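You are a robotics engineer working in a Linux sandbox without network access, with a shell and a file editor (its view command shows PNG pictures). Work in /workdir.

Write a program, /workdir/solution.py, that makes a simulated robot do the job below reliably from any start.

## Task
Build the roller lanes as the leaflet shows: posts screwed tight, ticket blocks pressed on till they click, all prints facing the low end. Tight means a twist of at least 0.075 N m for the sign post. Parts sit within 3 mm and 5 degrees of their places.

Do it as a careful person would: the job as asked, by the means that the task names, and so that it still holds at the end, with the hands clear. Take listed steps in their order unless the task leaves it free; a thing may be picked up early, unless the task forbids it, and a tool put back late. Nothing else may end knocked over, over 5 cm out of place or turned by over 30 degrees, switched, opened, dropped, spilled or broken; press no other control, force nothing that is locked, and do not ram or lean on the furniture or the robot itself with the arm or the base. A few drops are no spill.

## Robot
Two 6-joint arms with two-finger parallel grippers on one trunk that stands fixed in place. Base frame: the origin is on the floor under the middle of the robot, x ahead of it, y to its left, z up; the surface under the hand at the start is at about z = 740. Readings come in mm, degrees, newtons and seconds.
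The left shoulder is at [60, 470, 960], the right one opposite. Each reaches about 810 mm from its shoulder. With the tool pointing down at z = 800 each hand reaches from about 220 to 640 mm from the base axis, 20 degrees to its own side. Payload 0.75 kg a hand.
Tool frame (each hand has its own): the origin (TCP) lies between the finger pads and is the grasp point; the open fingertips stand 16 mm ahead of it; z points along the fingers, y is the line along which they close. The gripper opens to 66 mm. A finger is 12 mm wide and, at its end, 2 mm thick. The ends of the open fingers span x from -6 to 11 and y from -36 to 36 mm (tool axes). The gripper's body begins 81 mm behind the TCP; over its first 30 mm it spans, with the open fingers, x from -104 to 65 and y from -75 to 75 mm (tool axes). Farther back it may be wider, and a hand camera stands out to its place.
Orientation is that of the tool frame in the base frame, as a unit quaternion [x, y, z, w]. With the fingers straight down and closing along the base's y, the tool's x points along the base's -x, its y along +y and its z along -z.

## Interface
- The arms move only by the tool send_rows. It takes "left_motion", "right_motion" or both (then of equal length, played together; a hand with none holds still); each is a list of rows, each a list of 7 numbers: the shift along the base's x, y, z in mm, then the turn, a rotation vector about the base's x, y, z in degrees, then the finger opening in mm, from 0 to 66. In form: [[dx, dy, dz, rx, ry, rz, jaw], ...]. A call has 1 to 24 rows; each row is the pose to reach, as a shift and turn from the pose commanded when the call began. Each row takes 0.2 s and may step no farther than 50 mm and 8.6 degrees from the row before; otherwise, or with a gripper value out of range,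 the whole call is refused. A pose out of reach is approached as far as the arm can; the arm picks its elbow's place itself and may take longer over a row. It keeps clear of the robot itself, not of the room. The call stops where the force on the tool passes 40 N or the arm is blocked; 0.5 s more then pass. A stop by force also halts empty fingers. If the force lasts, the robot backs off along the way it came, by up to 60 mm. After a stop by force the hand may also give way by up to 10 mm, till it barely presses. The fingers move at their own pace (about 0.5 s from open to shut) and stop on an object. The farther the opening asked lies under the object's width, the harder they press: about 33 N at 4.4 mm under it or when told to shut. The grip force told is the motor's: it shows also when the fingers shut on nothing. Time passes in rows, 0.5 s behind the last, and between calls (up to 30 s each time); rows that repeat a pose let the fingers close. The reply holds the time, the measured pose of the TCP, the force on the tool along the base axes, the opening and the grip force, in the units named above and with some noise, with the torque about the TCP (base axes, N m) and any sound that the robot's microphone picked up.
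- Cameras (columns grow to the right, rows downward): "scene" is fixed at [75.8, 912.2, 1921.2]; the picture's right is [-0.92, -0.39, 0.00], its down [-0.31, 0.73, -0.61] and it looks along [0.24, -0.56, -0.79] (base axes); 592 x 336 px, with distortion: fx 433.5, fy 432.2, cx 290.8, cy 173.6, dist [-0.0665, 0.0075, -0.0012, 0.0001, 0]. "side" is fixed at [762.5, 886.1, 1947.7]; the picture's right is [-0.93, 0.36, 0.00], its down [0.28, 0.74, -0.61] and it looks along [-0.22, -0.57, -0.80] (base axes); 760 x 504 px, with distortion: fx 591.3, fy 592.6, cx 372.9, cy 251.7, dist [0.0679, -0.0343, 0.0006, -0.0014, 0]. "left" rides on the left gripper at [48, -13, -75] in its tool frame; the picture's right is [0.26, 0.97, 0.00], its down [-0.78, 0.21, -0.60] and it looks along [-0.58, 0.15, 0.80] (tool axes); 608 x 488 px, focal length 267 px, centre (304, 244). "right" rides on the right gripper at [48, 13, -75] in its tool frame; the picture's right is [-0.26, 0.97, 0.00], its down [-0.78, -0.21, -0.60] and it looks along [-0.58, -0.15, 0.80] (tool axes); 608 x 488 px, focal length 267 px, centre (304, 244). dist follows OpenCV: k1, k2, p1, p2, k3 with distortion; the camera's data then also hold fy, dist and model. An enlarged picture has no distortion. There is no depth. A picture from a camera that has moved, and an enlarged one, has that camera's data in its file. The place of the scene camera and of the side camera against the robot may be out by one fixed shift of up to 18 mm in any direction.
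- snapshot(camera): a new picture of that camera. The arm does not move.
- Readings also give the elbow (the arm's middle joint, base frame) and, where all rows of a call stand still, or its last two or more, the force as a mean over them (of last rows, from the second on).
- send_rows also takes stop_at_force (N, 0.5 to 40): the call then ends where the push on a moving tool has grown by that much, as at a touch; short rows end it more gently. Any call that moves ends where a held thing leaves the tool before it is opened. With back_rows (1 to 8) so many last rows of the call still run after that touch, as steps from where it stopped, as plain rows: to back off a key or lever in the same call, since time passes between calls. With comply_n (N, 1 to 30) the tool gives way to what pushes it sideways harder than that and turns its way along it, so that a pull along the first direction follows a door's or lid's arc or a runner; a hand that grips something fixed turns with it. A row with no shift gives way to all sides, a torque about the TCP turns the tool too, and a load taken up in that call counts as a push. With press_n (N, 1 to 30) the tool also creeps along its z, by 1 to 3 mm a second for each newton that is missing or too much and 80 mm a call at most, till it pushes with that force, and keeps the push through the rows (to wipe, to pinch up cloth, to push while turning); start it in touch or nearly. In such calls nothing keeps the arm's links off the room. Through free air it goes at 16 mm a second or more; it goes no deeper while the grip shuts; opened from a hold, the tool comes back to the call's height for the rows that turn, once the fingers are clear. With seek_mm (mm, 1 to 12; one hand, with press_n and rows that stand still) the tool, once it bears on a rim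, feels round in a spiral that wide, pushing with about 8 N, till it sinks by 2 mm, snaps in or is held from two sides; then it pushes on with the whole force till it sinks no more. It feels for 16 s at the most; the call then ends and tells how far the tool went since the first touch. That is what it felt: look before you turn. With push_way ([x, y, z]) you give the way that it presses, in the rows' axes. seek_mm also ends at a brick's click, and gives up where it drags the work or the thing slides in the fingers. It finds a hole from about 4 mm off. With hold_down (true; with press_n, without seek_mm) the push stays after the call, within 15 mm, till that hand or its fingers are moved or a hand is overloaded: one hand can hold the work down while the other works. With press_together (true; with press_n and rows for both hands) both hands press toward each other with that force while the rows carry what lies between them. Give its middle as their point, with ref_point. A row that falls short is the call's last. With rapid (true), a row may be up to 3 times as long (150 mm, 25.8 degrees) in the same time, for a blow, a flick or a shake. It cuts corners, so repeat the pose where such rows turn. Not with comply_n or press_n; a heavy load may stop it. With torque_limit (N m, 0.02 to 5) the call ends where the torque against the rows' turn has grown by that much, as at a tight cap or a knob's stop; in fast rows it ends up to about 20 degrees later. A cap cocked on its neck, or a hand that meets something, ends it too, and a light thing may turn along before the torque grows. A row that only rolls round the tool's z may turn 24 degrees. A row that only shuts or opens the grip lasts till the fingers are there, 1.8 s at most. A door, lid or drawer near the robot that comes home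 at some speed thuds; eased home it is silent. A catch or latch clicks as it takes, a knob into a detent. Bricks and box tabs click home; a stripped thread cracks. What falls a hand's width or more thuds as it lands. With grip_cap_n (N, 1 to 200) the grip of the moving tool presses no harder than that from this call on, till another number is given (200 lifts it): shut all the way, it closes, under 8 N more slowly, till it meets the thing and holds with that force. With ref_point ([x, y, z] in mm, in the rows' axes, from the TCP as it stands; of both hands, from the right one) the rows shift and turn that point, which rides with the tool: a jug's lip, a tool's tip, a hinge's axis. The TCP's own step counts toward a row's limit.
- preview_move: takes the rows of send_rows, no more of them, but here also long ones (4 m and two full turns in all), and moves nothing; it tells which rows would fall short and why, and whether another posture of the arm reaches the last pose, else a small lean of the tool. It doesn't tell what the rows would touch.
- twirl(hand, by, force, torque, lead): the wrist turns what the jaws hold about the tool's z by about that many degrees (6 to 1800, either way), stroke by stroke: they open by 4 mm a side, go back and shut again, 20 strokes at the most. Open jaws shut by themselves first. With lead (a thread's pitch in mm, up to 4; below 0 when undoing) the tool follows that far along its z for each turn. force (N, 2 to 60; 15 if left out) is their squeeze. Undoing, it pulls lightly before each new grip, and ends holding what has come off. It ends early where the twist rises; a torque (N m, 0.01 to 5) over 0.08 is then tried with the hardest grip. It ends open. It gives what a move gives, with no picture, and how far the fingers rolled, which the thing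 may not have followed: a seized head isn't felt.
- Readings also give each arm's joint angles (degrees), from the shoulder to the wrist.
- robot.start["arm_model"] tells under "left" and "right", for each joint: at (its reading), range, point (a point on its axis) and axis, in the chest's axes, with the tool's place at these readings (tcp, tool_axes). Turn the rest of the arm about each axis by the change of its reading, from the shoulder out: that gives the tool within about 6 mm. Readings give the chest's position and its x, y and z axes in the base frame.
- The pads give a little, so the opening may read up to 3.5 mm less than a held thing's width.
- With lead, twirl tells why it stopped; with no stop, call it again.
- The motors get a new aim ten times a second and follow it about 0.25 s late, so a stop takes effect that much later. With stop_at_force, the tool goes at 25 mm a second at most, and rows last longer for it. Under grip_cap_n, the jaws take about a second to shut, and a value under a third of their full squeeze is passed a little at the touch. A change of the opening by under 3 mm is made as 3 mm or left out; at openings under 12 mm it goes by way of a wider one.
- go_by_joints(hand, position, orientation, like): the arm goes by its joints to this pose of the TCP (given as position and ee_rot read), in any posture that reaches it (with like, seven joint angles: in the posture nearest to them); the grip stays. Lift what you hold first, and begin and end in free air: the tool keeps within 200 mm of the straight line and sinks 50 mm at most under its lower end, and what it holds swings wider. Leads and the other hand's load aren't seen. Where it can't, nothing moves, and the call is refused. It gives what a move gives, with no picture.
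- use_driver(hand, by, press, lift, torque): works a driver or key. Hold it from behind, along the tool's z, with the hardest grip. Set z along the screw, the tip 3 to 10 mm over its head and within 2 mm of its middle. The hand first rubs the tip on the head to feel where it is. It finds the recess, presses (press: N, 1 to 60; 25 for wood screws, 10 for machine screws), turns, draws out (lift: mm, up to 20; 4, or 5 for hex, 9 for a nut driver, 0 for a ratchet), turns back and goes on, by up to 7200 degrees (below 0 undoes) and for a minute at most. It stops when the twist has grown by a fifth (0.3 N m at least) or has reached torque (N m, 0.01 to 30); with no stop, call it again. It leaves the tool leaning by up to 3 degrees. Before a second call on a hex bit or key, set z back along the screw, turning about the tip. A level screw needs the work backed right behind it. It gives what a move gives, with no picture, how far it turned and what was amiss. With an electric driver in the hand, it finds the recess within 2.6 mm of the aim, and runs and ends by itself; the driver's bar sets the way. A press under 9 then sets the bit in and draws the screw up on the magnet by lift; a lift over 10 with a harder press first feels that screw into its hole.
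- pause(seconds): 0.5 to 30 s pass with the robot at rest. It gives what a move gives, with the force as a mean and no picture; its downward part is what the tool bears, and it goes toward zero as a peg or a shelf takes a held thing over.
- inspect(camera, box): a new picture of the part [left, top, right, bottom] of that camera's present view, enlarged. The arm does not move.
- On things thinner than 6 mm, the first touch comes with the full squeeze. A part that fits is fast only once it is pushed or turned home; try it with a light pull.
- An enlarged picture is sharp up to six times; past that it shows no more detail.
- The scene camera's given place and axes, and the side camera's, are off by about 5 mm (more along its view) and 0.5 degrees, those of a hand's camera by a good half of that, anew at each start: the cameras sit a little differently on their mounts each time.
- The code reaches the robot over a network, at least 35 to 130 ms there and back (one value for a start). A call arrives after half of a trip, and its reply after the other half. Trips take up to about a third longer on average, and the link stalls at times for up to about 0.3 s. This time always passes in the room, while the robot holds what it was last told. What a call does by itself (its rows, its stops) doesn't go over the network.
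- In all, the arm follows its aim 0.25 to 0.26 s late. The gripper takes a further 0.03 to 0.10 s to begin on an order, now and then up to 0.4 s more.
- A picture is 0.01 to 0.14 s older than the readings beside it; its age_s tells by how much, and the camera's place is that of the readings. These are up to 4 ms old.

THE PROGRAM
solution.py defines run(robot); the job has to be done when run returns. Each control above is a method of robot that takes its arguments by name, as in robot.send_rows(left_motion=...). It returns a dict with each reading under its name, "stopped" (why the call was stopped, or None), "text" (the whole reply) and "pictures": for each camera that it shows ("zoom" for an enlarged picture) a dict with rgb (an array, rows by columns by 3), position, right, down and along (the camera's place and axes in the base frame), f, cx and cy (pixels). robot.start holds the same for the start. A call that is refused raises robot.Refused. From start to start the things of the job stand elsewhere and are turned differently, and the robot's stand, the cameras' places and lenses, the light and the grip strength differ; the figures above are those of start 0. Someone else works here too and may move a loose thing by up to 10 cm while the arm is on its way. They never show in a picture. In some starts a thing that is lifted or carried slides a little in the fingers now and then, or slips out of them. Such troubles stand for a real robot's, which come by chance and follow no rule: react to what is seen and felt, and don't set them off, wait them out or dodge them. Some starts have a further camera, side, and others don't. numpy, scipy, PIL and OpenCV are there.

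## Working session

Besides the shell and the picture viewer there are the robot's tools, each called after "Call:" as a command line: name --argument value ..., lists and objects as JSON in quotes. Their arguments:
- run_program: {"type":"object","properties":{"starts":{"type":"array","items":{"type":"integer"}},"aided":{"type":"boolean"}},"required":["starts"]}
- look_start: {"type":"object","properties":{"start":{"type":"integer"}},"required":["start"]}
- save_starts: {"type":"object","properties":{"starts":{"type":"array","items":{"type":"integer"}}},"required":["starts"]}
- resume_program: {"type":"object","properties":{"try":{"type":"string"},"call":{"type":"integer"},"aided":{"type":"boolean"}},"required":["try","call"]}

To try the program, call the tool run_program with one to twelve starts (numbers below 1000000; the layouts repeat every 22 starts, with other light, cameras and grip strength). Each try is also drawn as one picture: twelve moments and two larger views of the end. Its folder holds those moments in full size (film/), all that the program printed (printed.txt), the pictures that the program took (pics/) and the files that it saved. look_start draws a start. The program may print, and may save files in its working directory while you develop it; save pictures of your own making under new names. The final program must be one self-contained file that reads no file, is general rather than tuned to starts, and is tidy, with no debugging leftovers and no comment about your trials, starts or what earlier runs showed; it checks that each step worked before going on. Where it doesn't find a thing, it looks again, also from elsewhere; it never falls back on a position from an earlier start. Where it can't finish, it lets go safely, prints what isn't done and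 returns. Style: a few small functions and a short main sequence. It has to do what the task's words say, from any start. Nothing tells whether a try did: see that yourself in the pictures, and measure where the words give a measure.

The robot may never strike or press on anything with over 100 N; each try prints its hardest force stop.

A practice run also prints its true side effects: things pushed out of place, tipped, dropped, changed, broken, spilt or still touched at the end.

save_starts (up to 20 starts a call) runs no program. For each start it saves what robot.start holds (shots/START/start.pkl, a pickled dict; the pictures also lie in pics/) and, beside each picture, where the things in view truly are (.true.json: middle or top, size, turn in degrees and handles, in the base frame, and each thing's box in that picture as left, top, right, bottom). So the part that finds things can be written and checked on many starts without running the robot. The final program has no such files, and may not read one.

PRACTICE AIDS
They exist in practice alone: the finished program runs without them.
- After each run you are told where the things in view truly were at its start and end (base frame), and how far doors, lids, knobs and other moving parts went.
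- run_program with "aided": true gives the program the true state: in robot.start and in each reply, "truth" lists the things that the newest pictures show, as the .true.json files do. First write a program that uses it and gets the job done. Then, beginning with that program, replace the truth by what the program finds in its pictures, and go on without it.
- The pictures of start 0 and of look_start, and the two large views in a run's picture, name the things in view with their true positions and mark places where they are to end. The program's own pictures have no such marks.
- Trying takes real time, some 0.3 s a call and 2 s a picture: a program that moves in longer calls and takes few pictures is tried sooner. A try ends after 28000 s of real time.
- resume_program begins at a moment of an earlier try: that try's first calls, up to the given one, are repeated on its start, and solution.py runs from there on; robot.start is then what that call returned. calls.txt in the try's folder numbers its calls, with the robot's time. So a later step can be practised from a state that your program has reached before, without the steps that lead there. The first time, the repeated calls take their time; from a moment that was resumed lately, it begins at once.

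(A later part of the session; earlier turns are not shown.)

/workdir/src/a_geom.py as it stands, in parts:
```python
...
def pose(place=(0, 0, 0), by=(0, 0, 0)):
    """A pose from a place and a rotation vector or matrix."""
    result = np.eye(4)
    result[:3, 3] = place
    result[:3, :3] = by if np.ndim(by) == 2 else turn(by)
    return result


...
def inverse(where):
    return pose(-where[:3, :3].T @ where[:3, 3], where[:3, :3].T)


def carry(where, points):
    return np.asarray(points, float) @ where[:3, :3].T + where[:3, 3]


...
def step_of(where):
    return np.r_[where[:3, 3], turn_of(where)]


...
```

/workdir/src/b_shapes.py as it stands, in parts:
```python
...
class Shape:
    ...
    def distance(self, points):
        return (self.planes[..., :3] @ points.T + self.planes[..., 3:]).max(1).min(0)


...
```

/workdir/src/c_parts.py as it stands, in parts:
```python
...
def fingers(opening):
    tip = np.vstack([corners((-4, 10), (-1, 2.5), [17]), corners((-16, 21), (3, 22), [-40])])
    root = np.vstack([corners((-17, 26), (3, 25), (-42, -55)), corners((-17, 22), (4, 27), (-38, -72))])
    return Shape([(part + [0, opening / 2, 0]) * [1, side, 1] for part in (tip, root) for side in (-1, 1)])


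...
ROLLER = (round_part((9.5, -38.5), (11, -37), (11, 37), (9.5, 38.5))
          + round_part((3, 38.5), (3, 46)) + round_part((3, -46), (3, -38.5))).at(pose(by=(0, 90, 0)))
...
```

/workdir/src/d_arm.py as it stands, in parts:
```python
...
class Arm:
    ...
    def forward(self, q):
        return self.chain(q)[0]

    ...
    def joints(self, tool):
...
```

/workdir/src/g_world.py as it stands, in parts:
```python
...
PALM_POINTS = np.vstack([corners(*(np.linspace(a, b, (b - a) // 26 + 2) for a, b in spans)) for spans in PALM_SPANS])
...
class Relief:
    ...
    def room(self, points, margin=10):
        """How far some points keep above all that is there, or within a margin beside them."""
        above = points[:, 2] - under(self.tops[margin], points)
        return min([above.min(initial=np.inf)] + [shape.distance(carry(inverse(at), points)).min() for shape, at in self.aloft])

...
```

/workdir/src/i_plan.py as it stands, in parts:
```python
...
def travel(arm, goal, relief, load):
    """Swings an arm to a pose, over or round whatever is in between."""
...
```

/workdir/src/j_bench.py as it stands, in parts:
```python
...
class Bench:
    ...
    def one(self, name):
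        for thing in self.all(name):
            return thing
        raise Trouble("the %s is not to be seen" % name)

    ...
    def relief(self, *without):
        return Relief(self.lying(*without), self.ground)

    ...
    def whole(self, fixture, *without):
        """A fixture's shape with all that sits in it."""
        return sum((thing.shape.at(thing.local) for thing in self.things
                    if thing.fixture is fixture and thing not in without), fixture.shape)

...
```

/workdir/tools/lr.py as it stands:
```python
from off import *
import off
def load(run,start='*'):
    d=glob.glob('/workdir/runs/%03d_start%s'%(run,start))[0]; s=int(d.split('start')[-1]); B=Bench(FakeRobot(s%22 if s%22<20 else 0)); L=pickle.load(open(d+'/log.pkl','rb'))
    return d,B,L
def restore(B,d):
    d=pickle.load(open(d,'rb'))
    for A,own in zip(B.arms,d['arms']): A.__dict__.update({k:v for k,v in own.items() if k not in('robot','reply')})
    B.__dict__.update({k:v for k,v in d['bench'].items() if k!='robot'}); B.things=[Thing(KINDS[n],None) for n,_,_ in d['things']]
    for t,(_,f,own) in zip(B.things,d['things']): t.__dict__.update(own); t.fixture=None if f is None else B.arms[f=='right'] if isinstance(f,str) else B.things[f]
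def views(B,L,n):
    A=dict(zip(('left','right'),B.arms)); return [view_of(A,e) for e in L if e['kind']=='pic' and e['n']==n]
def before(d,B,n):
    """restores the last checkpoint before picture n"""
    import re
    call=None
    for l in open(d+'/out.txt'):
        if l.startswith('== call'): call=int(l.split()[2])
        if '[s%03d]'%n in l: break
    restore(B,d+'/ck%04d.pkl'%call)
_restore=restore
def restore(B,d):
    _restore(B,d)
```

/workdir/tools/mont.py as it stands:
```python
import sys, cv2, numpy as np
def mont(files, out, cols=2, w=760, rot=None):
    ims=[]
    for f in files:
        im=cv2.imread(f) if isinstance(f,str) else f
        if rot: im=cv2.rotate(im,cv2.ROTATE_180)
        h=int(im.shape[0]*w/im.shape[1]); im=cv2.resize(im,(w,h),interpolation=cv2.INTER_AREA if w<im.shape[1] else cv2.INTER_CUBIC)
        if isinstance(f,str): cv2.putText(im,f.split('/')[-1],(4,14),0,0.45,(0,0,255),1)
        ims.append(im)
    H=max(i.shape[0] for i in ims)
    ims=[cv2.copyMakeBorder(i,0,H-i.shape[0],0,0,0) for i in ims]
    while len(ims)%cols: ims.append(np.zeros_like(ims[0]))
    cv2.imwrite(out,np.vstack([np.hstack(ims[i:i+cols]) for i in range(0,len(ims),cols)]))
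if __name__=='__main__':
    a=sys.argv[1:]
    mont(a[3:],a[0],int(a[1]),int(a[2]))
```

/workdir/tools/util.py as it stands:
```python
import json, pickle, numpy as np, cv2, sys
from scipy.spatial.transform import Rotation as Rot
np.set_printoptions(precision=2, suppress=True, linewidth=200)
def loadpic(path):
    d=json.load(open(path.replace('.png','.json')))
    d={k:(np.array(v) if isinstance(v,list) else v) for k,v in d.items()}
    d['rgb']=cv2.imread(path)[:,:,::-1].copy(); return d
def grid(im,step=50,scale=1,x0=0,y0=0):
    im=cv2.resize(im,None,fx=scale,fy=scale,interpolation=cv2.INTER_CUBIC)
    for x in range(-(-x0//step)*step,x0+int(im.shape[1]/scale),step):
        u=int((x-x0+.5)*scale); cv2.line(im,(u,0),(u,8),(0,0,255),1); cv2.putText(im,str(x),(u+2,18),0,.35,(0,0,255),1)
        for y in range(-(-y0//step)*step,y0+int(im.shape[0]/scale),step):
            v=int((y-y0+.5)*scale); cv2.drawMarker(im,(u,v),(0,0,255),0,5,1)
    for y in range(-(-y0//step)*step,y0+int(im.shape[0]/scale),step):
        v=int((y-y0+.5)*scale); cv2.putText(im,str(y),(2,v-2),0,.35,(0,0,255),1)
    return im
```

```bash
cd /workdir && sed -n 1,30p runs/036_start52/out.txt | cut -c1-260; echo ...; sed -n 140,200p runs/036_start52/out.txt | cut -c1-260
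```

```text
  flip 3782 4248 [0.82 0.88 0.87 0.77 0.61 0.81 0.77 0.82 0.84 0.8  0.83 0.7  0.76 0.8  0.82 0.87 0.82 0.66 0.85 0.83]
  calibrated [1.17 2.29 1.23 1.08 1.87 1.52 1.29 2.02 1.77 2.66 1.85 1.47 2.4  1.49 0.84 1.33 1.95 2.05 1.83]
  flip 4320 3887 [0.96 0.98 0.97 0.91 0.91 0.91 0.86 0.9  0.92 0.9  0.96 0.97 0.84 0.91 0.92 0.96 0.9  0.98 0.95 0.93]
  calibrated [1.15 2.32 1.2  1.12 0.76 1.86 1.46 1.26 2.12 1.76 2.66 1.84 1.56 2.36 1.43 0.8  1.27 2.1  2.13 1.92]
  locate deck [1.11]
  locate mat [1.07]
  locate holder [1.02]
  locate yellow block [0.45]
  locate orange block [1.08]
  locate header [0.97]
  locate roller [1.05 1.05 1.02 1.01 1.   0.98 1.04 1.03]
  hunt yellow block -0.01 [ 522.19 -419.62  914.45]
  hunt yellow block -0.01 [ 522.19 -419.62  914.45]
  stray yellow block 0.36 [356.29  24.55 774.67] [0.36]
    [s001]
  CENSUS 16 []
== call 98 clock 175.6 real 248 stock
spot inf 2.086249271024866 [496.9  -24.1  761.     0.     0.   -88.25] [420.9 -72.1 761.   -0.   -0.  -90. ]
  fixture deck 1 0.85 216 [ 0.7  -0.49 -0.02 -0.02 -0.31 -0.1 ] [0.11 0.08 0.2  0.1  0.13 0.06]
    [s002]
  at grip [ 0.   -0.52 -0.61]
  shut F [-6.9 -6.8  3.1] M [0.0, -0.15, 0.01] w 7.6 28.7  
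  pull [-6.03  0.45 -0.09] [-2.41  0.18  0.  ] F [14.7 12.2 -7.8] M [-0.08, 0.12, 0.04] w 7.6 29.0  
  pull [-7.59  0.78 -0.26] [-5.45  0.49  0.  ] F [16.1  9.8 -6.9] M [0.08, -0.08, -0.01] w 7.6 29.2  
  pull [-4.89 -0.26 -0.1 ] [-7.4   0.39  0.  ] F [16.7  8.6 -6. ] M [-0.05, 0.0, 0.08] w 7.6 28.6  
  pull [-2.82 -1.88  0.03] [-8.53 -0.36  0.  ] F [15.5  9.4 -7.3] M [0.17, -0.32, -0.04] w 7.6 29.2  
  pull [-0.75 -0.66 -0.18] [-8.83 -0.62  0.  ] F [15.8  9.8 -5.3] M [0.1, -0.25, -0.02] w 7.6 28.9  
  fixture deck 1 0.89 239 [-1.14 -0.7  -0.11  0.02 -0.26 -0.09] [0.09 0.09 0.23 0.11 0.15 0.06]
    [s003]
  pulled [  48. -127.    0.] [-40. -20.   0.] [455.8  -41.48 761.     0.     0.   -87.76] 46.702725279830126
...
  fixture deck 1 0.91 214 [-0.92  0.19  0.1   0.15 -0.02  0.45] [0.3  0.11 0.23 0.06 0.08 0.1 ]
    [s022]
  seat post 0.89 76 [ 0.14  0.2  -0.53 -0.14  0.36 -0.08] [0.72 0.48 0.64 0.42 0.63 1.97]
    [s023]
  AUDIT deck [ 2.82 -7.5   0.    0.    0.   -0.44] [('sign post', [-48.0, 126.0, 60.0], -31.0, 0)]
== call 360 clock 710.2 real 672 post
plan rail [ 466.62 -319.47  783.75] 0.3 right [0 0] [   0.     14.5    32.   -127.28  127.28    0.  ]
  fixture holder 1 0.89 600 [ 0.39 -0.07  2.4   0.15  0.24 -0.09] [0.04 0.08 0.11 0.09 0.05 0.02]
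    [s024]
  at grip [ 1.72 -0.62 -0.34]
  at grip again [ 2.27 -0.79  1.17]
  shut F [0.3 0.2 3.3] M [-0.11, 0.36, 0.0] w 15.4 29.1  
  lifted F [ 0.3 -0.2 -7.3] M [0.13, -0.26, 0.01] w 15.4 29.1  
    <375> stopped in row 4 (right hand): the held thing left the tool; the commanded pose is now the measured one
TROUBLE the right arm was stopped: stopped in row 4 (right hand): the held thing left the tool; the commanded pose is now the measured one [('build', 2020), ('install', 1727), ('pick', 1532), ('line', 389), ('follow', 380), ('send', 360), ('heed', 355)]
    [s025]
    [s026]
  CENSUS 16 ['side rail 459,-322,778 (deck 264,27,17) yaw -84 tilt 0 off 52']
  locate deck [1.07]
  locate mat [1.1]
  locate holder [1.01]
  locate yellow block []
  locate orange block [1.14]
  locate header [1.01]
  locate roller [1.04 1.03 1.03 1.06 1.01 1.02 1.01 1.05]
  locate rail []
  hunt yellow block -0.01 [559.74  -4.75 896.34]
  hunt yellow block -0.01 [559.74  -4.75 896.34]
  stray yellow block 0.72 [275.43 -11.09 779.42] [0.72]
    [s027]
  hunt rail 3.48 [ 467.08 -324.79  782.11]
  hunt rail 0.48 [ 463.75 -264.55  812.38]
  stray rail 0.77 [ 466.27 -319.    786.01] [0.77 0.29 0.2  0.34 0.77 0.58]
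    [s028]
  CENSUS 16 []
== call 453 clock 899.9 real 839 stock
plan yellow block [275.43 -11.09 779.42] 0.7 left [0 0] [  2.5   0.   27.    0.  180.    0. ]
  part yellow block 0.58 75 [-9.85  0.46 -0.11  0.66 -0.1   0.17] [0.68 0.36 2.43 0.24 1.41 0.3 ]
    [s029]
  at grip [ 1.02 -0.3   1.16]
  at grip again [-0.39 -0.74  1.47]
  shut F [-1.9  3.9  2.8] M [-0.01, -0.03, -0.05] w 0.0 22.6  
TROUBLE the fingers missed the yellow block [('build', 2013), ('make_room', 1950), ('move_aside', 1670), ('pick', 1526), ('close_on', 1508)]
    [s030]
    [s031]
  CENSUS 16 []
  locate deck [1.04]
  locate mat [1.11]
  locate holder [1.02]
  locate yellow block [1.07]
  locate orange block [1.11]
  locate header [0.99]
  locate roller [1.07 1.03 1.03 1.04 1.04 1.04 1.04 0.98]
  CENSUS 16 []
== call 499 clock 983.2 real 916 stock
spot 1.30473591344425 -0.69526408655575 [415.12 -60.38 761.     0.     0.   -86.59] [415.12 -60.38 761.     0.     0.   -86.59]
  CENSUS 16 []
== call 501 clock 986.8 real 920 deck
plan rail [ 461.05 -269.59  783.75] 0.3 right [0 0] [   0.    -33.5    27.   -127.28  127.28    0.  ]
  fixture holder 1 0.86 929 [ 0.89  0.3   1.94  0.35  0.17 -0.05] [0.04 0.05 0.1  0.05 0.05 0.02]
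    [s032]
```

```bash
cd /workdir/tools && python3 ss.py 036:49 400 39 41 42 48 && cat ss.py && cat t65.py
```

```text
import sys,glob,cv2,numpy as np
run=glob.glob('/workdir/runs/%03d_start%s'%(int(sys.argv[1].split(':')[0]),(sys.argv[1].split(':')+['*'])[1]))[0]; H=int(sys.argv[2]); W=1400
ims=[]
for n in sys.argv[3:]:
    for k in (range(int(n.split('-')[0]),int(n.split('-')[1])+1) if '-' in n else [int(n)]):
        im=cv2.imread(run+'/s%03d.jpg'%k)
        if im is None: continue
        im=cv2.resize(im,(im.shape[1]*H//im.shape[0],H),interpolation=cv2.INTER_AREA); cv2.putText(im,str(k),(4,18),0,.6,(0,255,255),2); ims.append(im[:,:W])
rows=[[]]
for im in ims:
    if sum(i.shape[1] for i in rows[-1])+im.shape[1]>W: rows.append([])
    rows[-1].append(im)
rows=[np.hstack(r) for r in rows]; w=max(r.shape[1] for r in rows)
cv2.imwrite('/workdir/tmp/m.jpg',np.vstack([np.pad(r,((0,0),(0,w-r.shape[1]),(0,0))) for r in rows]))
"""replay stock + stray search: run:start:picture:kind:x:y"""
from lr import *
import off
off.say=lambda *a:print(*a) if a[0].strip() in('stray','hunt') or a[1]==name else None
ims=[]
def show(vs,things,hiders=()):
    for v in vs:
        c=v.pixels(carry(inverse(v.camera)@things[0][1],things[0][0].cloud.mean(0))); im=draw(v,things,2); ims.append(cv2.getRectSubPix(im,(380,380),tuple(map(float,2*c))))
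off.show=show
for case in sys.argv[2:]:
    run,s,n,name,x,y=case.split(':'); name=name.replace('_',' '); n=int(n); d,B,L=load(int(run),s); print('==',case); t=time.time()
    f=glob.glob(d+'/stray%03d.pkl'%n)
    restore(B,f[0]) if f else before(d,B,n)
    V=views(B,L,n); V=V[:22 if f else 12]
    for a in B.arms: balance(a,V[:12])
    doubt=take_stock(B,V[:12])
    if len(B.all(name))<COUNTS[name]: find_stray(B,V,KINDS[name],doubt,length((GRID-(float(x),float(y),0))[...,:2])<220)
    t_=B.all(name)[-1]; print('  ->',len(B.all(name)),t_.middle,'stray' if t_.stray else t_.fixture and t_.fixture.kind.name,'%.0fs'%(time.time()-t))
    if t_.stray:
        deck=B.one('deck'); k,seat,_=[u for u in undone(B) if u[0].name==name][0]; sets=[Sets(a,k,deck.place@seat@k.same,B.relief(t_)) for a in B.arms]
        off.say=print; print('  grip',choose(B,[t_],sets)[1] is not None,flush=True); off.say=lambda *a:print(*a) if a[0].strip() in('stray','hunt') or a[1]==name else None
if ims: cv2.imwrite('../tmp/%s.jpg'%sys.argv[1],np.hstack(ims))
```

View /workdir/tmp/m.jpg

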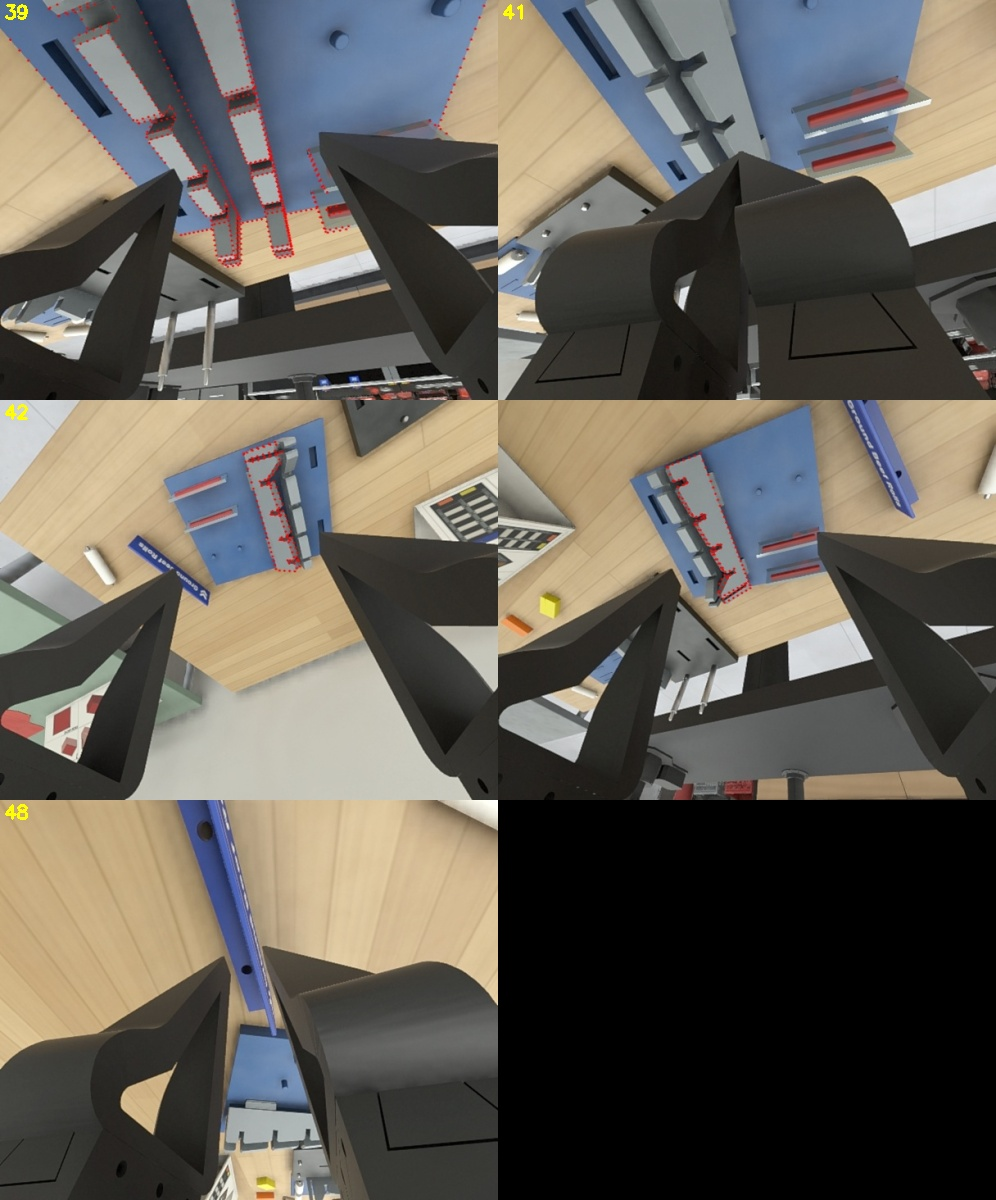

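```bash
cd /workdir && sed -n 78,112p runs/036_start56/out.txt | cut -c1-230; echo ...; sed -n 500,622p runs/036_start56/out.txt | grep -v "  locate\|stage" | cut -c1-230
```

```text
  fixture deck 1 0.93 265 [-1.06  0.2  -0.08  0.11 -0.07  0.36] [0.1  0.09 0.18 0.1  0.17 0.05]
    [s011]
  pulled [ -48. -127.    0.] [-36.  12.   0.] [472.6   74.72 761.     0.     0.   -82.88] 7.483402426934447
plan orange block [705.73 390.34 749.47] 3.8 left [ 0 20] [15.5 15.  16.  90.  -0.  -0. ]
  part orange block 0.93 109 [-0.55 -1.94 -1.5  -0.43  0.13  0.02] [0.23 0.23 0.53 0.55 0.55 0.32]
    [s012]
  at grip [-0.57  0.8  -3.5 ]
  at grip again [-0.73  0.8  -3.27]
  shut F [-19.2   2.2   7.2] M [-0.14, -0.05, -0.01] w 33.1 32.6  
  lifted F [19.5 -2.2 -4.7] M [0.08, -0.07, 0.01] w 32.8 32.4  
  held orange block 0.31 41 [ 12.31   0.33 -15.93  -0.18 -16.9    0.81] [0.22 0.18 1.41 0.79 0.83 0.32]
    [s013]
TROUBLE the orange block can't be made out in the hand [('build', 2013), ('make_room', 1963), ('move_aside', 1670), ('pick', 1534), ('sight_held', 1453)]
    [s014]
    [s015]
  CENSUS 16 []
  locate deck [1.09]
  locate mat [1.15]
  locate holder [1.]
  locate yellow block [1.17]
  locate header [1.01]
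  locate roller [1.02 0.97 1.02 1.01 1.   0.93 1.06 0.96]
  CENSUS 16 []
== call 252 clock 416.2 real 461 stock
plan post [ 569.69 -369.43  815.5 ] 4.8 right [0 0] [   5.99   -1.61   71.94  -17.   -129.1    -7.93]
  fixture holder 1 0.91 671 [0.39 0.97 4.07 0.26 0.18 0.09] [0.1  0.1  0.12 0.05 0.04 0.03]
    [s016]
  at grip [ 0.24  0.22 -0.52]
  shut F [-10.6   0.2   4.1] M [0.04, 0.02, -0.02] w 13.3 32.5  
  lifted F [ 0.9 -1.  -5.6] M [-0.06, -0.12, -0.16] w 13.3 33.0  
insert right 3.1
  held post 0.75 170 [-0.23 -0.13  0.46 -0.09 -1.55 -0.17] [0.11 0.11 0.14 0.58 0.19 0.5 ]
    [s017]
  fixture deck 2 0.80 194 [-0.74 -0.07  0.24  0.18 -0.07  0.02] [0.21 0.23 0.48 0.16 0.21 0.11]
    [s018]
...
  held yellow block 0.80 241 [-0.01  0.53 -0.36  0.6  -0.61  0.89] [0.03 0.03 0.08 0.09 0.08 0.06]
    [s100]
  fixture deck 1 0.58 210 [  3.58 -21.09   0.92   1.57   0.04   8.13] [0.11 0.08 0.2  0.09 0.17 0.06]
    [s101]
  over [ 5.68  4.1  -1.55] [ 0.47 -0.49  0.09]
  lowered [  6.6    4.75 -10.85] F [ 2.  -3.5 19.2] M [0.12, 0.03, 0.04] w 17.2 33.0  
    [s102]
insert left 0.3
  held yellow block 0.54 134 [  5.49   0.51   5.71   0.88 -11.36  -1.26] [0.06 0.05 0.32 0.12 0.81 0.13]
    [s103]
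  fixture deck 1 0.19 57 [-15.85   2.53   0.36  -0.19   0.05   6.9 ] [0.32 0.29 0.48 0.27 0.26 0.16]
    [s104]
TROUBLE the deck is not where it was [('build', 2020), ('install', 1729), ('insert', 1587), ('sight_fixture', 1425)]
    [s105]
    [s106]
  CENSUS 16 ['side rail 364,154,783 (deck -106,-63,22) yaw -60 tilt 0 off 64', 'side rail 412,70,783 (deck -12,-39,22) yaw -60 tilt 0 off 41', 'side rail 459,-13,784 (deck 80,-16,23) yaw -60 tilt 0 off 23', 'roller 507,71,795 (dec
  CENSUS 16 []
== call 999 clock 1686.6 real 1650 stock
hand over inf 3.236233856676618 [ 350.     15.    985.     64.29 -111.35   33.47] [ 24.82   8.99  16.    83.72 -39.04 -39.04]
  held yellow block 0.88 66 [  2.37   0.44  -7.24   0.2  -12.99  -0.66] [0.25 0.11 0.21 0.28 1.29 0.29]
    [s107]
  part yellow block 0.88 52 [-1.91  1.11 -0.56  0.63  1.15  0.12] [0.93 0.48 0.77 0.61 0.93 0.59]
    [s108]
  at grip [-0.25  0.67 -0.54]
  shut F [-6.6 -6.8  1.2] M [-0.29, -0.05, -0.06] w 31.0 33.0  
  has it F [-6.6 -6.8  1.2] M [-0.29, -0.05, -0.06] w 31.0 33.0  
hand over inf 0.7885414087611018 [ 270.    -15.    985.    -23.46 -133.07  -53.88] [  1.42   0.    27.34   0.   170.     0.  ]
  held yellow block 0.94 62 [-1.27 -0.39  1.52  0.02 -0.62 -0.08] [0.24 0.18 0.5  0.55 0.21 0.44]
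    [s109]
  part yellow block 0.79 85 [-4.63  0.46  1.7  -0.77  0.57  1.29] [0.87 0.15 0.23 0.35 1.23 0.27]
    [s110]
  at grip [-1.04 -0.22  0.29]
  shut F [-4.5  6.2  1.4] M [-0.17, 0.17, -0.15] w 16.9 32.4  
  has it F [-4.5  6.2  1.4] M [-0.17, 0.17, -0.15] w 16.9 32.4  
insert left 0.3
  held yellow block 0.86 264 [-4.53  0.17  6.11  0.63  1.67  0.17] [0.04 0.04 0.1  0.11 0.07 0.07]
    [s111]
  fixture deck 1 0.69 325 [ 0.6   0.72  2.21  0.24 -0.08  0.  ] [0.07 0.11 0.13 0.06 0.06 0.04]
    [s112]
  over [ 0.29  0.24 -0.65] [-0.14  0.27 -0.09]
  lowered [ 0.83 -1.21  3.76] F [ 1.2 -1.2  8.1] M [-0.34, -0.13, 0.01] w 16.8 32.9  
  fixture deck 1 0.76 498 [-0.78  0.39  1.55  0.42 -0.03  0.3 ] [0.07 0.1  0.15 0.06 0.08 0.04]
    [s113]
  seat yellow block 0.93 133 [-0.21  0.28  0.61 -0.89 -0.14 -0.6 ] [0.33 0.13 0.65 0.28 0.4  0.21]
    [s114]
  AUDIT deck [ 6.09 -1.95  0.    0.    0.   -0.69] []
== call 1050 clock 1773.5 real 1737 yellow block
  fixture deck 1 0.75 393 [ 0.86 -1.02  1.32 -0.47  0.23 -0.17] [0.09 0.1  0.14 0.1  0.08 0.05]
    [s115]
  over [ 0.37 -0.15 -0.36] [ 0.26 -0.07  0.09]
  lowered [ 0.78 -0.87  2.21] F [0.3 0.3 5. ] M [0.19, 0.03, -0.03] w 0.0 23.4  
    <1059> heard: snap
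  press 9 [ 2.49 -1.63  6.58] F [ 0.5 -2.9 12.1] M [0.02, 0.1, 0.06] w 0.0 23.6  heard: snap
  AUDIT deck [ 5.23 -0.92  0.    0.    0.   -0.52] []
== call 1064 clock 1794.6 real 1758 yellow block
hand over inf 1.145824576796178 [350.    15.   985.   143.12  25.24  -7.96] [-15.5   0.   32.    0.  180.    0. ]
TROUBLE the orange block has slipped out [('build', 2020), ('install', 1729), ('ready', 1702), ('hand_over', 1541), ('sight_held', 1445)]
    [s116]
    [s117]
  CENSUS 16 []
  hunt orange block -0.00 [562.03  90.26 894.62]
  hunt orange block -0.00 [562.03  90.26 894.62]
  stray orange block 0.50 [319.47 -37.62 777.69] [0.5]
    [s118]
  CENSUS 16 []
== call 1130 clock 1911.7 real 1849 stock
spot 0.2574602443750729 -1.7425397556249271 [409.18  75.79 761.     0.     0.   -59.58] [409.18  75.79 761.     0.     0.   -59.58]
plan header [ 761.47 -285.72  767.09] 7.9 right [ 15 -44] [-47.5 -12.   49.    0.  180.    0. ]
  part header 0.73 203 [-1.23  1.4   4.07  1.38  0.61 -0.52] [0.15 0.26 0.3  0.4  0.2  0.15]
    [s119]
  at grip [ 0.02 -0.31  1.03]
  shut F [-4.1 -0.3  2.9] M [-0.1, -0.15, 0.01] w 3.2 33.3  
  lifted F [19.9  2.9 -6.4] M [-0.06, -0.22, 0.01] w 3.1 32.4  
  held header 0.79 60 [ 1.06 -0.03  8.09  0.49 -1.07 -0.15] [0.14 0.19 0.67 0.28 0.28 0.22]
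    [s120]
insert right 0.2
  held header 0.84 62 [ 0.06 -0.27 -1.6   0.09 -0.08 -0.04] [0.19 0.22 0.78 0.26 0.29 0.23]
    [s121]
  over [-0.35  0.13  0.3 ] [-0.01  0.15  0.1 ]
  lowered [-2.7   0.14 -4.27] F [ 1.1  0.6 14.7] M [0.15, 0.51, -0.04] w 3.1 32.8  
  CENSUS 16 []
== call 1156 clock 1953.3 real 1876 deck
TROUBLE a orange block is missing [('build', 2020), ('install', 1716)]
    [s122]
    [s123]
  CENSUS 16 []
  hunt orange block -0.00 [502.8  153.73 902.52]
  hunt orange block -0.00 [502.8  153.73 902.52]
  stray orange block 0.62 [322.29 -40.39 774.42] [0.62]
    [s124]
  CENSUS 16 []
== call 1216 clock 2056.9 real 1962 stock
spot 0.2580729738882862 -1.7419270261117137 [409.38  75.65 761.     0.     0.   -59.65] [409.38  75.65 761.     0.     0.   -59.65]
  CENSUS 16 []
== call 1218 clock 2058.4 real 1963 deck
TROUBLE a orange block is missing [('build', 2020), ('install', 1716)]
    [s125]
    [s126]
  CENSUS 16 []
GAVE UP
```

```bash
cd /workdir && sed -n 468,503p runs/036_start56/out.txt | grep -v "  locate" | cut -c1-230; echo; echo 54; sed -n 415,470p runs/036_start54/out.txt | grep -v "  locate" | cut -c1-330
```

```text
  at grip again [-2.26  0.72 -1.89]
  shut F [ 7.5 -2.5  4.5] M [0.13, 0.06, -0.01] w 20.4 33.2  
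  lifted F [10.4 -4.3 -5.5] M [-0.06, -0.22, -0.01] w 20.4 33.2  
  held roller 0.84 81 [ 1.07  0.34  1.37 -0.11  0.24  0.03] [0.13 0.18 0.24 0.76 0.54 0.2 ]
    [s093]
insert left 0.3
  held roller 0.79 221 [-0.07  0.31 -0.13 -0.14  0.45 -0.08] [0.05 0.18 0.1  0.74 0.22 0.14]
    [s094]
  fixture deck 1 0.65 367 [-0.41 -0.67  0.86  0.52  0.01 -0.09] [0.06 0.05 0.12 0.08 0.1  0.04]
    [s095]
  over [ 0.59 -0.03  0.04] [ 0.04 -0.37  0.03]
    stage 19.9 [1.45 0.52 0.87] [ 0.7 -0.7  3.1]
    stage 12.2 [0.79 0.72 0.79] [ 2.8 -1.7  2.8]
    stage 4.6 [1.12 0.33 0.99] [ 2.1 -1.   2. ]
    stage -3.0 [ 0.13  1.78 -4.32] [0.1 1.1 8.5]
  lowered [ 0.13  1.78 -1.32] F [0.1 1.1 8.5] M [0.35, 0.2, -0.02] w 20.4 32.8  
  fixture deck 1 0.72 429 [ 0.13 -0.56  1.49  0.83  0.07  0.02] [0.06 0.05 0.12 0.08 0.11 0.04]
    [s096]
  seat roller 0.94 79 [ 1.45 -0.58  1.31  0.23  0.22 -0.5 ] [0.15 0.31 0.65 1.97 1.05 0.53]
    [s097]
  AUDIT deck [ 6.53  2.38  0.    0.    0.   -0.55] [('roller', [45.0, 83.0, 34.0], 0.0, 64), ('roller', [-50.0, -12.0, 24.0], 0.0, 4), ('roller', [-50.0, 85.0, 34.0], 180.0, 26), ('roller', [46.0, 36.0, 29.0], 0.0, 4), ('roller', 
== call 931 clock 1582.9 real 1427 roller
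  part yellow block 0.84 205 [ 0.68 -0.6  -0.81  0.14  0.43 -1.08] [0.04 0.18 0.21 0.15 0.24 0.24]
    [s098]
  marks [ 1.88  0.12 -1.88 -0.12]
plan yellow block [459.82 591.39 754.67] 0.5 left [0 0] [  -2.5    0.    27.  -180.     0.     0. ]
  part yellow block 0.95 113 [ 0.77  1.1   0.11 -0.14 -0.34  0.33] [0.17 0.06 0.52 0.27 0.4  0.19]
    [s099]
  at grip [ 1.07 -0.17  0.24]
  shut F [1.5 0.7 4.2] M [-0.17, 0.23, 0.05] w 16.9 33.1  
  lifted F [ 0.2 -1.2 -5.9] M [0.05, -0.2, 0.0] w 16.9 32.8  
insert left 0.3
  held yellow block 0.80 241 [-0.01  0.53 -0.36  0.6  -0.61  0.89] [0.03 0.03 0.08 0.09 0.08 0.06]
    [s100]
  fixture deck 1 0.58 210 [  3.58 -21.09   0.92   1.57   0.04   8.13] [0.11 0.08 0.2  0.09 0.17 0.06]
    [s101]

54
  at grip [-0.36  0.09 -0.08]
  shut F [3.3 1.5 5.2] M [-0.19, 0.33, 0.01] w 20.4 33.2  
  lifted F [ 0.  -0.2 -6.1] M [0.1, -0.21, -0.01] w 20.4 33.1  
insert left 0.3
  held roller 0.82 212 [-0.14  0.26  0.5  -0.06 -0.37 -0.13] [0.04 0.13 0.07 0.76 0.14 0.05]
    [s071]
  fixture deck 1 0.81 281 [ 0.3  -1.06  2.07  0.39 -0.42 -0.1 ] [0.09 0.05 0.09 0.06 0.13 0.04]
    [s072]
  over [-0.46  0.57  1.28] [-0.03  0.02 -0.06]
    stage 19.9 [-0.64  1.3  -0.76] [ 2.8 -0.8  5. ]
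    stage 12.2 [-0.03  1.39 -1.19] [ 3.7 -2.4  2.2]
    stage 4.6 [-0.1   1.39 -1.19] [ 2.9 -2.8  2.9]
    stage -3.0 [-0.05  1.59 -3.49] [-2.7  2.8  6.1]
  lowered [-0.05  1.59 -0.49] F [-2.7  2.8  6.1] M [0.29, 0.19, 0.04] w 20.4 32.9  
  fixture deck 1 0.77 415 [-0.04 -0.    1.96  0.37 -0.34  0.17] [0.07 0.05 0.11 0.06 0.11 0.05]
    [s073]
  seat roller 0.79 77 [ 0.41  0.24  0.31  0.39 -2.38  0.12] [0.22 0.12 0.75 1.96 0.95 0.22]
    [s074]
  AUDIT deck [-0.56  4.51  0.    0.    0.    0.59] [('roller', [49.0, 84.0, 34.0], 0.0, 34), ('roller', [-47.0, 36.0, 29.0], 0.0, 4), ('roller', [-47.0, 84.0, 34.0], 0.0, 34), ('roller', [-46.0, -12.0, 24.0], 180.0, 4), ('roller', [50.0, -13.0, 24.0], 180.0, 26), ('roller', [50.0, 37.0, 29.0], 0.0, 4)]
== call 951 clock 1590.3 real 1396 roller
plan roller [400.51 626.01 750.9 ] 0.7 left [0 0] [ -4.11   0.     8.92 179.32   0.    15.69]
  part roller 0.93 92 [-0.97 -1.22 -0.25  0.09 -0.78 -0.55] [0.1  0.08 0.45 1.48 0.89 0.19]
    [s075]
  at grip [ 1.17  0.75 -0.79]
  at grip again [2.66 2.23 2.97]
  shut F [-0.6 -0.2  2.3] M [-0.25, 0.11, -0.02] w 20.4 32.7  
  lifted F [ 4.8  3.6 -6. ] M [0.14, -0.16, 0.06] w 20.4 33.0  
insert left 0.5
  held roller 0.83 227 [-0.02  0.32 -0.51  0.11 -6.13 -0.8 ] [0.04 0.08 0.08 0.76 0.19 0.14]
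    [s076]
  fixture deck 1 0.26 145 [15.75 -3.99  1.78  0.16 -0.1  -2.13] [0.13 0.08 0.14 0.09 0.13 0.05]
    [s077]
TROUBLE the deck is not where it was [('build', 2020), ('install', 1729), ('insert', 1587), ('sight_fixture', 1425)]
    [s078]
    [s079]
  CENSUS 16 ['side rail 493,116,784 (deck -62,5,22) yaw -90 tilt 0 off 34', 'side rail 494,20,783 (deck 33,0,21) yaw -90 tilt 0 off 33', 'side rail 495,-76,784 (deck 129,-4,22) yaw -90 tilt 0 off 33', 'roller 578,-26,795 (deck 84,81,33) yaw -90 tilt 34 off 36', 'roller 530,70,790 (deck -14,39,28) yaw -89 tilt 4 off 33', 'roller 
  CENSUS 16 []
== call 1001 clock 1674.8 real 1489 stock
insert left 2.9
  held roller 0.83 228 [-0.11  0.32  0.04  0.1   0.14 -0.44] [0.04 0.07 0.1  0.75 0.21 0.22]
    [s080]
  fixture deck 1 0.80 327 [-1.05  0.01  1.46  0.44  0.03 -0.16] [0.07 0.04 0.1  0.07 0.11 0.05]
    [s081]
  over [ 0.12 -0.07  0.4 ] [-0.06  0.2   0.07]
    stage 19.9 [0.21 0.35 0.53] [ 2.5 -2.4  2.9]
    stage 12.2 [0.35 0.37 0.  ] [ 1.9 -2.   3. ]
    stage 4.6 [0.76 0.21 1.08] [-0.2  1.3  2.6]
    stage -3.0 [-0.11  1.34 -3.9 ] [-1.6  1.5  5.7]
  lowered [-0.11  1.34 -0.9 ] F [-1.6  1.5  5.7] M [0.14, 0.11, -0.07] w 20.4 33.6  
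```

```bash
cd /workdir/tools && cat lr.py; grep -n "^95[0-9]\|^96[0-9]\|^97[0-9]" ../runs/036_start54/calls.txt | cut -c1-150 | head -30
```

```text
from off import *
import off
def load(run,start='*'):
    d=glob.glob('/workdir/runs/%03d_start%s'%(run,start))[0]; s=int(d.split('start')[-1]); B=Bench(FakeRobot(s%22 if s%22<20 else 0)); L=pickle.load(open(d+'/log.pkl','rb'))
    return d,B,L
def restore(B,d):
    d=pickle.load(open(d,'rb'))
    for A,own in zip(B.arms,d['arms']): A.__dict__.update({k:v for k,v in own.items() if k not in('robot','reply')})
    B.__dict__.update({k:v for k,v in d['bench'].items() if k!='robot'}); B.things=[Thing(KINDS[n],None) for n,_,_ in d['things']]
    for t,(_,f,own) in zip(B.things,d['things']): t.__dict__.update(own); t.fixture=None if f is None else B.arms[f=='right'] if isinstance(f,str) else B.things[f]
def views(B,L,n):
    A=dict(zip(('left','right'),B.arms)); return [view_of(A,e) for e in L if e['kind']=='pic' and e['n']==n]
def before(d,B,n):
    """restores the last checkpoint before picture n"""
    import re
    call=None
    for l in open(d+'/out.txt'):
        if l.startswith('== call'): call=int(l.split()[2])
        if '[s%03d]'%n in l: break
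    restore(B,d+'/ck%04d.pkl'%call)
_restore=restore
def restore(B,d):
    _restore(B,d)
950:950 1589.2 s snapshot
951:951 1590.3 s pause
952:952 1591.9 s send_rows
953:953 1596.3 s send_rows
954:954 1596.4 s snapshot
955:955 1597.5 s send_rows
956:956 1599.0 s send_rows
957:957 1600.8 s send_rows
958:958 1602.5 s send_rows
959:959 1604.1 s send_rows
960:960 1605.2 s send_rows
961:961 1606.4 s send_rows
962:962 1608.2 s send_rows
963:963 1609.5 s send_rows
964:964 1614.5 s send_rows
965:965 1614.5 s inspect
966:966 1614.6 s snapshot
967:967 1616.6 s snapshot
968:968 1616.7 s snapshot
969:969 1616.8 s snapshot
970:970 1617.7 s send_rows
971:971 1618.7 s send_rows
972:972 1621.0 s send_rows
973:973 1625.4 s send_rows
974:974 1626.4 s send_rows
975:975 1627.7 s send_rows
976:976 1627.8 s snapshot
977:977 1629.8 s send_rows
978:978 1629.8 s snapshot
979:979 1631.6 s send_rows
```

```bash
cd /workdir/tools && cat > t70.py <<'E'
"""re-plan the travel of a call: run start call"""
from lr import *
import off
run,s,call=int(sys.argv[1]),sys.argv[2],int(sys.argv[3])
d,B,L=load(run,s)
cks=sorted(int(f[-8:-4]) for f in glob.glob(d+'/ck*.pkl')); restore(B,d+'/ck%04d.pkl'%max(c for c in cks if c<call))
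T=[e for e in L if e['kind']=='take']
i=[k for k,e in enumerate(T) if e['call']==call][0]; e=T[i]; A=B.arms[e['side']=='right']
p=[x for x in T[:i] if x['side']==e['side']][-1]
A.read=p['read']; A.width=p['r'][A.side+'_width']
goal=A.forward(e['read']+A.offsets); print('from',step_of(A.tool),'to',step_of(goal),'force',e['r'][A.side+'_force'], 'dt',e['r']['clock']-p['r']['clock'])
print('q',A.read,e['read'])
deck=B.one('deck'); shape=B.whole(deck)
load_=carry(pose((2.5,0,9.5),(0,0,0)),ROLLER.cloud) if len(sys.argv)>4 else np.empty((0,3))
def swing(*goals):
    print('marks',[step_of(g)[:3] for g in goals])
    J=A.joints(np.array([A.tool,*goals]))
    for a,b in zip(J,J[1:]):
        for q in np.linspace(a,b,20):
            t=A.forward(q); P=np.vstack([fingers(round(A.width)).cloud,PALM_POINTS,load_])
            print(t[:3,3].round(),'%.0f'%shape.distance(carry(inverse(deck.place)@t,P)).min(),'%.0f'%R.room(carry(t,P)))
A.swing=swing; R=B.relief()
travel(A,goal,R,load_)
E
python3 t70.py 36 54 964 r; grep -n "^9[3-6][0-9]" ../runs/036_start56/calls.txt | cut -c1-150 | sed -n 2,32p
```

```text
from [ 397.25  628.27  808.13  119.19 -123.43   10.64] to [ 431.07    3.96  833.41 -125.64  120.51  -26.49] force [-8.4, 11.3, -0.3] dt 5.0
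q [-31.1   23.68 109.7   14.    52.91  50.19] [ 52.49  45.99  63.78  -5.41  53.7  149.29]
marks [array([431.07,   3.96, 833.41])]
[397. 628. 808.] 412 19
[419. 610. 808.] 391 20
[440. 590. 809.] 367 44
[460. 566. 809.] 342 45
[478. 541. 810.] 314 46
[495. 513. 811.] 284 48
[509. 483. 812.] 253 47
[521. 452. 813.] 219 46
[531. 418. 814.] 185 47
[538. 383. 815.] 149 48
[542. 346. 816.] 118 50
[543. 309. 818.] 83 51
[541. 270. 819.] 45 53
[536. 231. 821.] 22 54
[527. 192. 823.] 1 -3
[515. 153. 825.] 2 -3
[499. 114. 827.] 3 1
[480.  76. 829.] 8 7
[457.  39. 831.] 6 9
[431.   4. 833.] 10 -8
931:931 1582.9 s pause
932:932 1586.7 s send_rows
933:933 1586.9 s inspect
934:934 1588.0 s send_rows
935:935 1590.3 s send_rows
936:936 1590.4 s snapshot
937:937 1591.6 s send_rows
938:938 1593.2 s send_rows
939:939 1595.0 s send_rows
940:940 1596.6 s send_rows
941:941 1597.9 s send_rows
942:942 1599.5 s send_rows
943:943 1600.9 s send_rows
944:944 1605.2 s send_rows
945:945 1605.3 s inspect
946:946 1605.5 s snapshot
947:947 1608.5 s send_rows
948:948 1610.3 s send_rows
949:949 1612.2 s send_rows
950:950 1614.0 s send_rows
951:951 1615.8 s send_rows
952:952 1617.8 s send_rows
953:953 1619.6 s send_rows
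954:954 1621.5 s send_rows
955:955 1623.3 s send_rows
956:956 1624.7 s send_rows
957:957 1626.2 s send_rows
958:958 1627.6 s send_rows
959:959 1627.7 s snapshot
960:960 1628.8 s send_rows
961:961 1630.6 s send_rows
```

```bash
cd /workdir && sed -n 505,548p runs/036_start50/out.txt | grep -v "  locate\|AUDIT" | cut -c1-200; echo; echo 52; sed -n 684,730p runs/036_start52/out.txt | grep -v "  locate\|AUDIT" | cut -c1-200
```

```text
== call 843 clock 1397.6 real 1360 stop
  part header 1.00 180 [ 0.82  1.07 -3.53  1.16 -0.53 -0.51] [1.11 1.15 1.27 0.48 0.42 0.44]
    [s102]
  marks [0. 0.]
  part header 1.00 223 [ 0.82 -0.18 -3.49  0.91 -0.25 -0.28] [0.23 0.2  0.32 0.12 0.32 0.22]
    [s103]
  marks [0.86 0.14]
  part header 0.93 163 [-2.35 -0.53 -1.88  0.7  -1.5  -0.74] [0.34 0.65 1.28 0.27 0.63 0.31]
    [s104]
  marks [0.46 0.08]
  part header 0.96 189 [ 1.52 -0.98  0.8  -0.44 -0.32 -0.3 ] [0.48 0.4  0.86 0.11 0.61 0.29]
    [s105]
  marks [0. 0.]
TROUBLE the print of the header can't be made out [('build', 2020), ('install', 1722), ('examine', 1480)]
    [s106]
    [s107]
  CENSUS 16 []
  CENSUS 16 []
== call 890 clock 1472.5 real 1419 stock
spot 2.7797461707802604 0.7797461707802604 [460.4  -18.49 761.     0.     0.   -85.  ] [460.4  -18.49 761.     0.     0.   -85.  ]
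  CENSUS 16 []
== call 892 clock 1473.8 real 1420 deck
  part header 1.00 255 [-1.61  1.16 -2.62  0.63 -0.42  0.16] [0.23 0.21 0.23 0.14 0.27 0.28]
    [s108]
  marks [1.   0.22]
  part header 1.00 235 [-1.03  1.58 -2.71  0.68 -0.04  0.33] [0.1  0.36 0.4  0.2  0.16 0.17]
    [s109]
  marks [0.77 0.1 ]
  part header 1.00 246 [-0.95  1.35 -3.05  0.23 -0.41  0.33] [0.27 0.16 0.33 0.11 0.37 0.2 ]
    [s110]
  marks [0.76 0.41]
  part header 0.73 235 [ 0.65  1.22  1.39  2.11 -0.38  0.53] [0.27 0.22 0.31 0.26 0.15 0.09]
    [s111]
  marks [ 1. -1.]
plan header [ 597.84 -591.16  765.85] 5.8 right [0 0] [   3.72  -12.     36.9    -0.   -160.     -0.  ]
  part header 0.81 207 [-2.39 -0.75 -1.11 -2.63  0.04 -0.01] [0.44 0.05 0.54 0.15 0.55 0.06]
    [s112]
  at grip [-0.01  0.13 -0.15]
  shut F [-8.8  2.3  3.1] M [0.01, 0.13, 0.0] w 3.2 31.1  

52
    [s141]
== call 1197 clock 2091.9 real 2028 stop
  part header 0.99 184 [ 0.01  2.67 -1.05  0.06  0.27 -0.33] [0.84 1.16 1.05 0.5  0.31 0.38]
    [s142]
  marks [0. 0.]
  part header 1.00 256 [-1.34  0.66  1.15  0.62  0.12 -0.24] [0.24 0.15 0.25 0.11 0.33 0.22]
    [s143]
  marks [0.96 0.09]
  part header 0.88 204 [-1.2   0.48  0.35  0.46 -0.18 -0.47] [0.21 0.29 0.38 0.18 0.14 0.11]
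    [s144]
  marks [0.74 0.06]
  part header 0.93 198 [-3.62 -1.48  3.81  0.76 -0.31 -0.48] [0.55 0.39 0.92 0.1  0.6  0.25]
    [s145]
  marks [0. 0.]
TROUBLE the print of the header can't be made out [('build', 2020), ('install', 1722), ('examine', 1480)]
    [s146]
    [s147]
  CENSUS 16 []
  CENSUS 16 []
== call 1244 clock 2167.7 real 2093 stock
spot 1.304634457753484 -0.6953655422465159 [415.79 -60.46 761.     0.     0.   -86.77] [415.79 -60.46 761.     0.     0.   -86.77]
  CENSUS 16 []
== call 1246 clock 2169.1 real 2094 deck
  part header 1.00 256 [-1.73  0.15  1.6   0.92  0.18 -0.09] [0.23 0.19 0.18 0.14 0.25 0.31]
    [s148]
  marks [ 1.   -0.08]
plan header [ 717.77 -260.39  767.18] 8.8 right [0 0] [-39.49 -12.    35.46 169.14  -0.    61.56]
  part header 0.74 145 [-0.48 -0.5  -1.71  0.39  0.13  0.12] [0.26 0.11 0.7  0.15 0.58 0.11]
    [s149]
  at grip [ 0.62 -0.22  0.61]
  shut F [-7.6 -3.2  4.2] M [-0.19, 0.11, -0.14] w 3.2 28.6  
  lifted F [ 5.4  3.  -6.8] M [0.12, -0.12, 0.14] w 3.2 29.0  
hand over inf 4.340764259523972 [ 350.    -15.    985.    -28.86 -163.66  -51.6 ] [   3.33  -15.49   25.     10.68 -122.05 -122.05]
  held header 0.95 125 [ 1.21  0.12 -3.91  0.41  0.62  0.5 ] [1.29 0.2  0.86 0.11 0.89 0.18]
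    [s150]
  part header 1.00 116 [ 0.33 -1.72 -2.17 -0.67 -0.05  0.08] [0.53 0.4  0.29 0.87 0.24 0.48]
    [s151]
  at grip [-1.13 -0.33  0.84]
  shut F [-5.8  7.5  1.1] M [-0.1, 0.06, 0.03] w 49.3 29.3  
  has it F [-5.8  7.5  1.1] M [-0.1, 0.06, 0.03] w 49.3 29.3  
hand over inf 1.8286284664557972 [270.    15.   985.   126.97  46.21 -53.88] [  39.17  -12.     36.21   -0.   -150.     -0.  ]
  held header 0.96 144 [-1.08  0.66  0.83  0.14  0.08 -0.01] [0.51 0.06 0.14 0.42 0.16 0.09]
```

```bash
cd /workdir/tools && python3 ss.py 036:50 330 102-105 108-111
```

```text
(no output)
```

View /workdir/tmp/m.jpg

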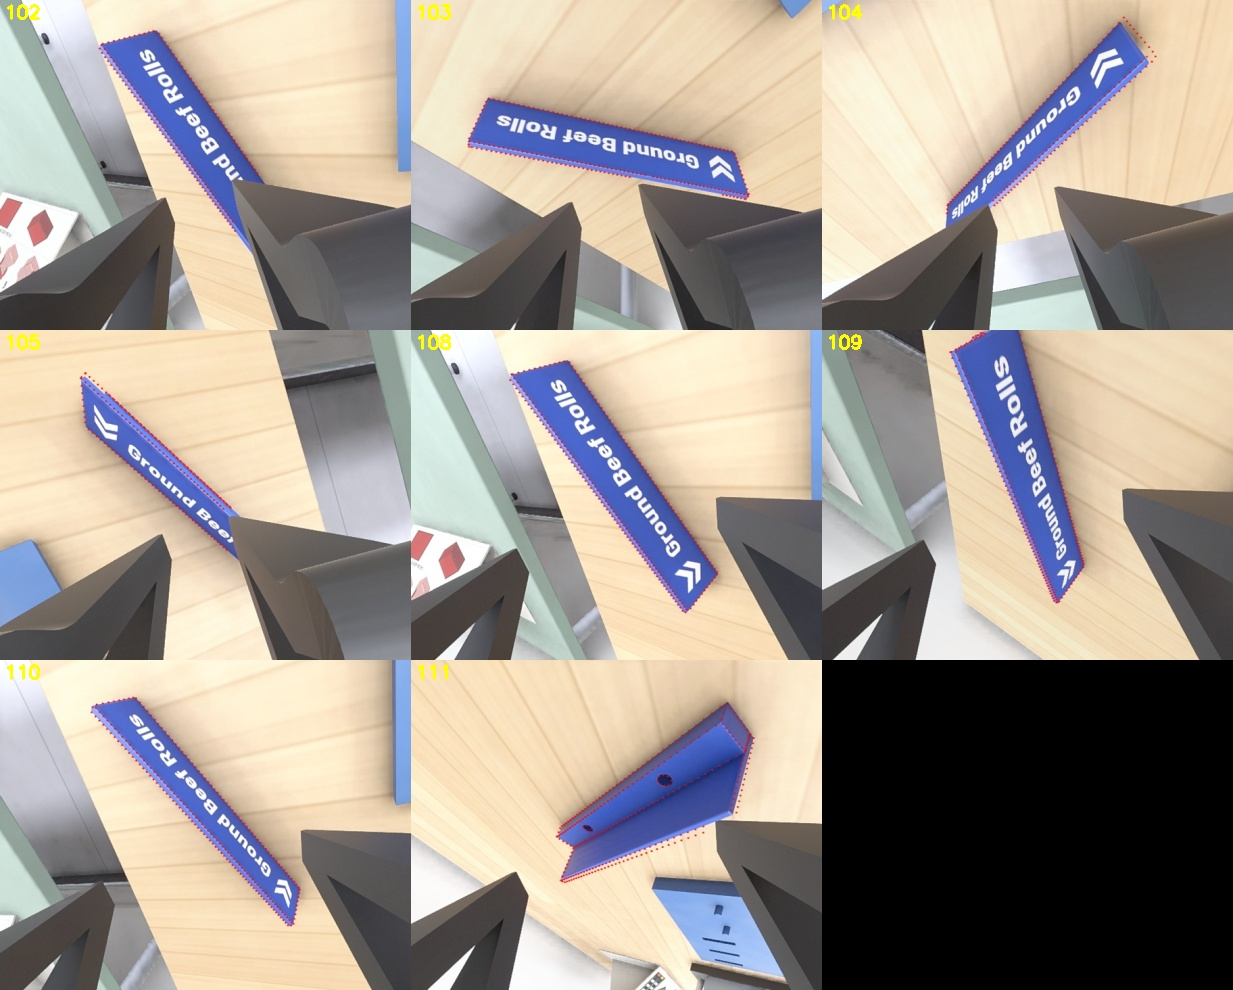

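```bash
cd /workdir/tools && python3 ss.py 036:52 400 1 27 29; grep "plan yellow" ../runs/036_start52/out.txt; cat t63.py
```

```text
plan yellow block [275.43 -11.09 779.42] 0.7 left [0 0] [  2.5   0.   27.    0.  180.    0. ]
plan yellow block [340.67 171.05 749.7 ] 3.5 left [0 0] [ -15.5    11.     16.     -0.    127.28 -127.28]
"""redo first stock offline"""
from lr import *
import off
run=int(sys.argv[1]); S=[]
off.say=lambda *a:S.append('%s %s'%(a[1][:3],a[2]))
for start in sys.argv[2:]:
    d,B,L=load(run,start); restore(B,(sorted(glob.glob(d+'/ck*.pkl')) or sorted(glob.glob(d+'/tr*.pkl')))[0]); V=views(B,L,1)[2:14]; B.things=[]; B.lost={}; S.clear()
    for a in B.arms: balance(a,V)
    try: take_stock(B,V)
    except Trouble as e: print(e)
    print(start,len(B.things),B.arms[0].wood,*S,flush=True)
```

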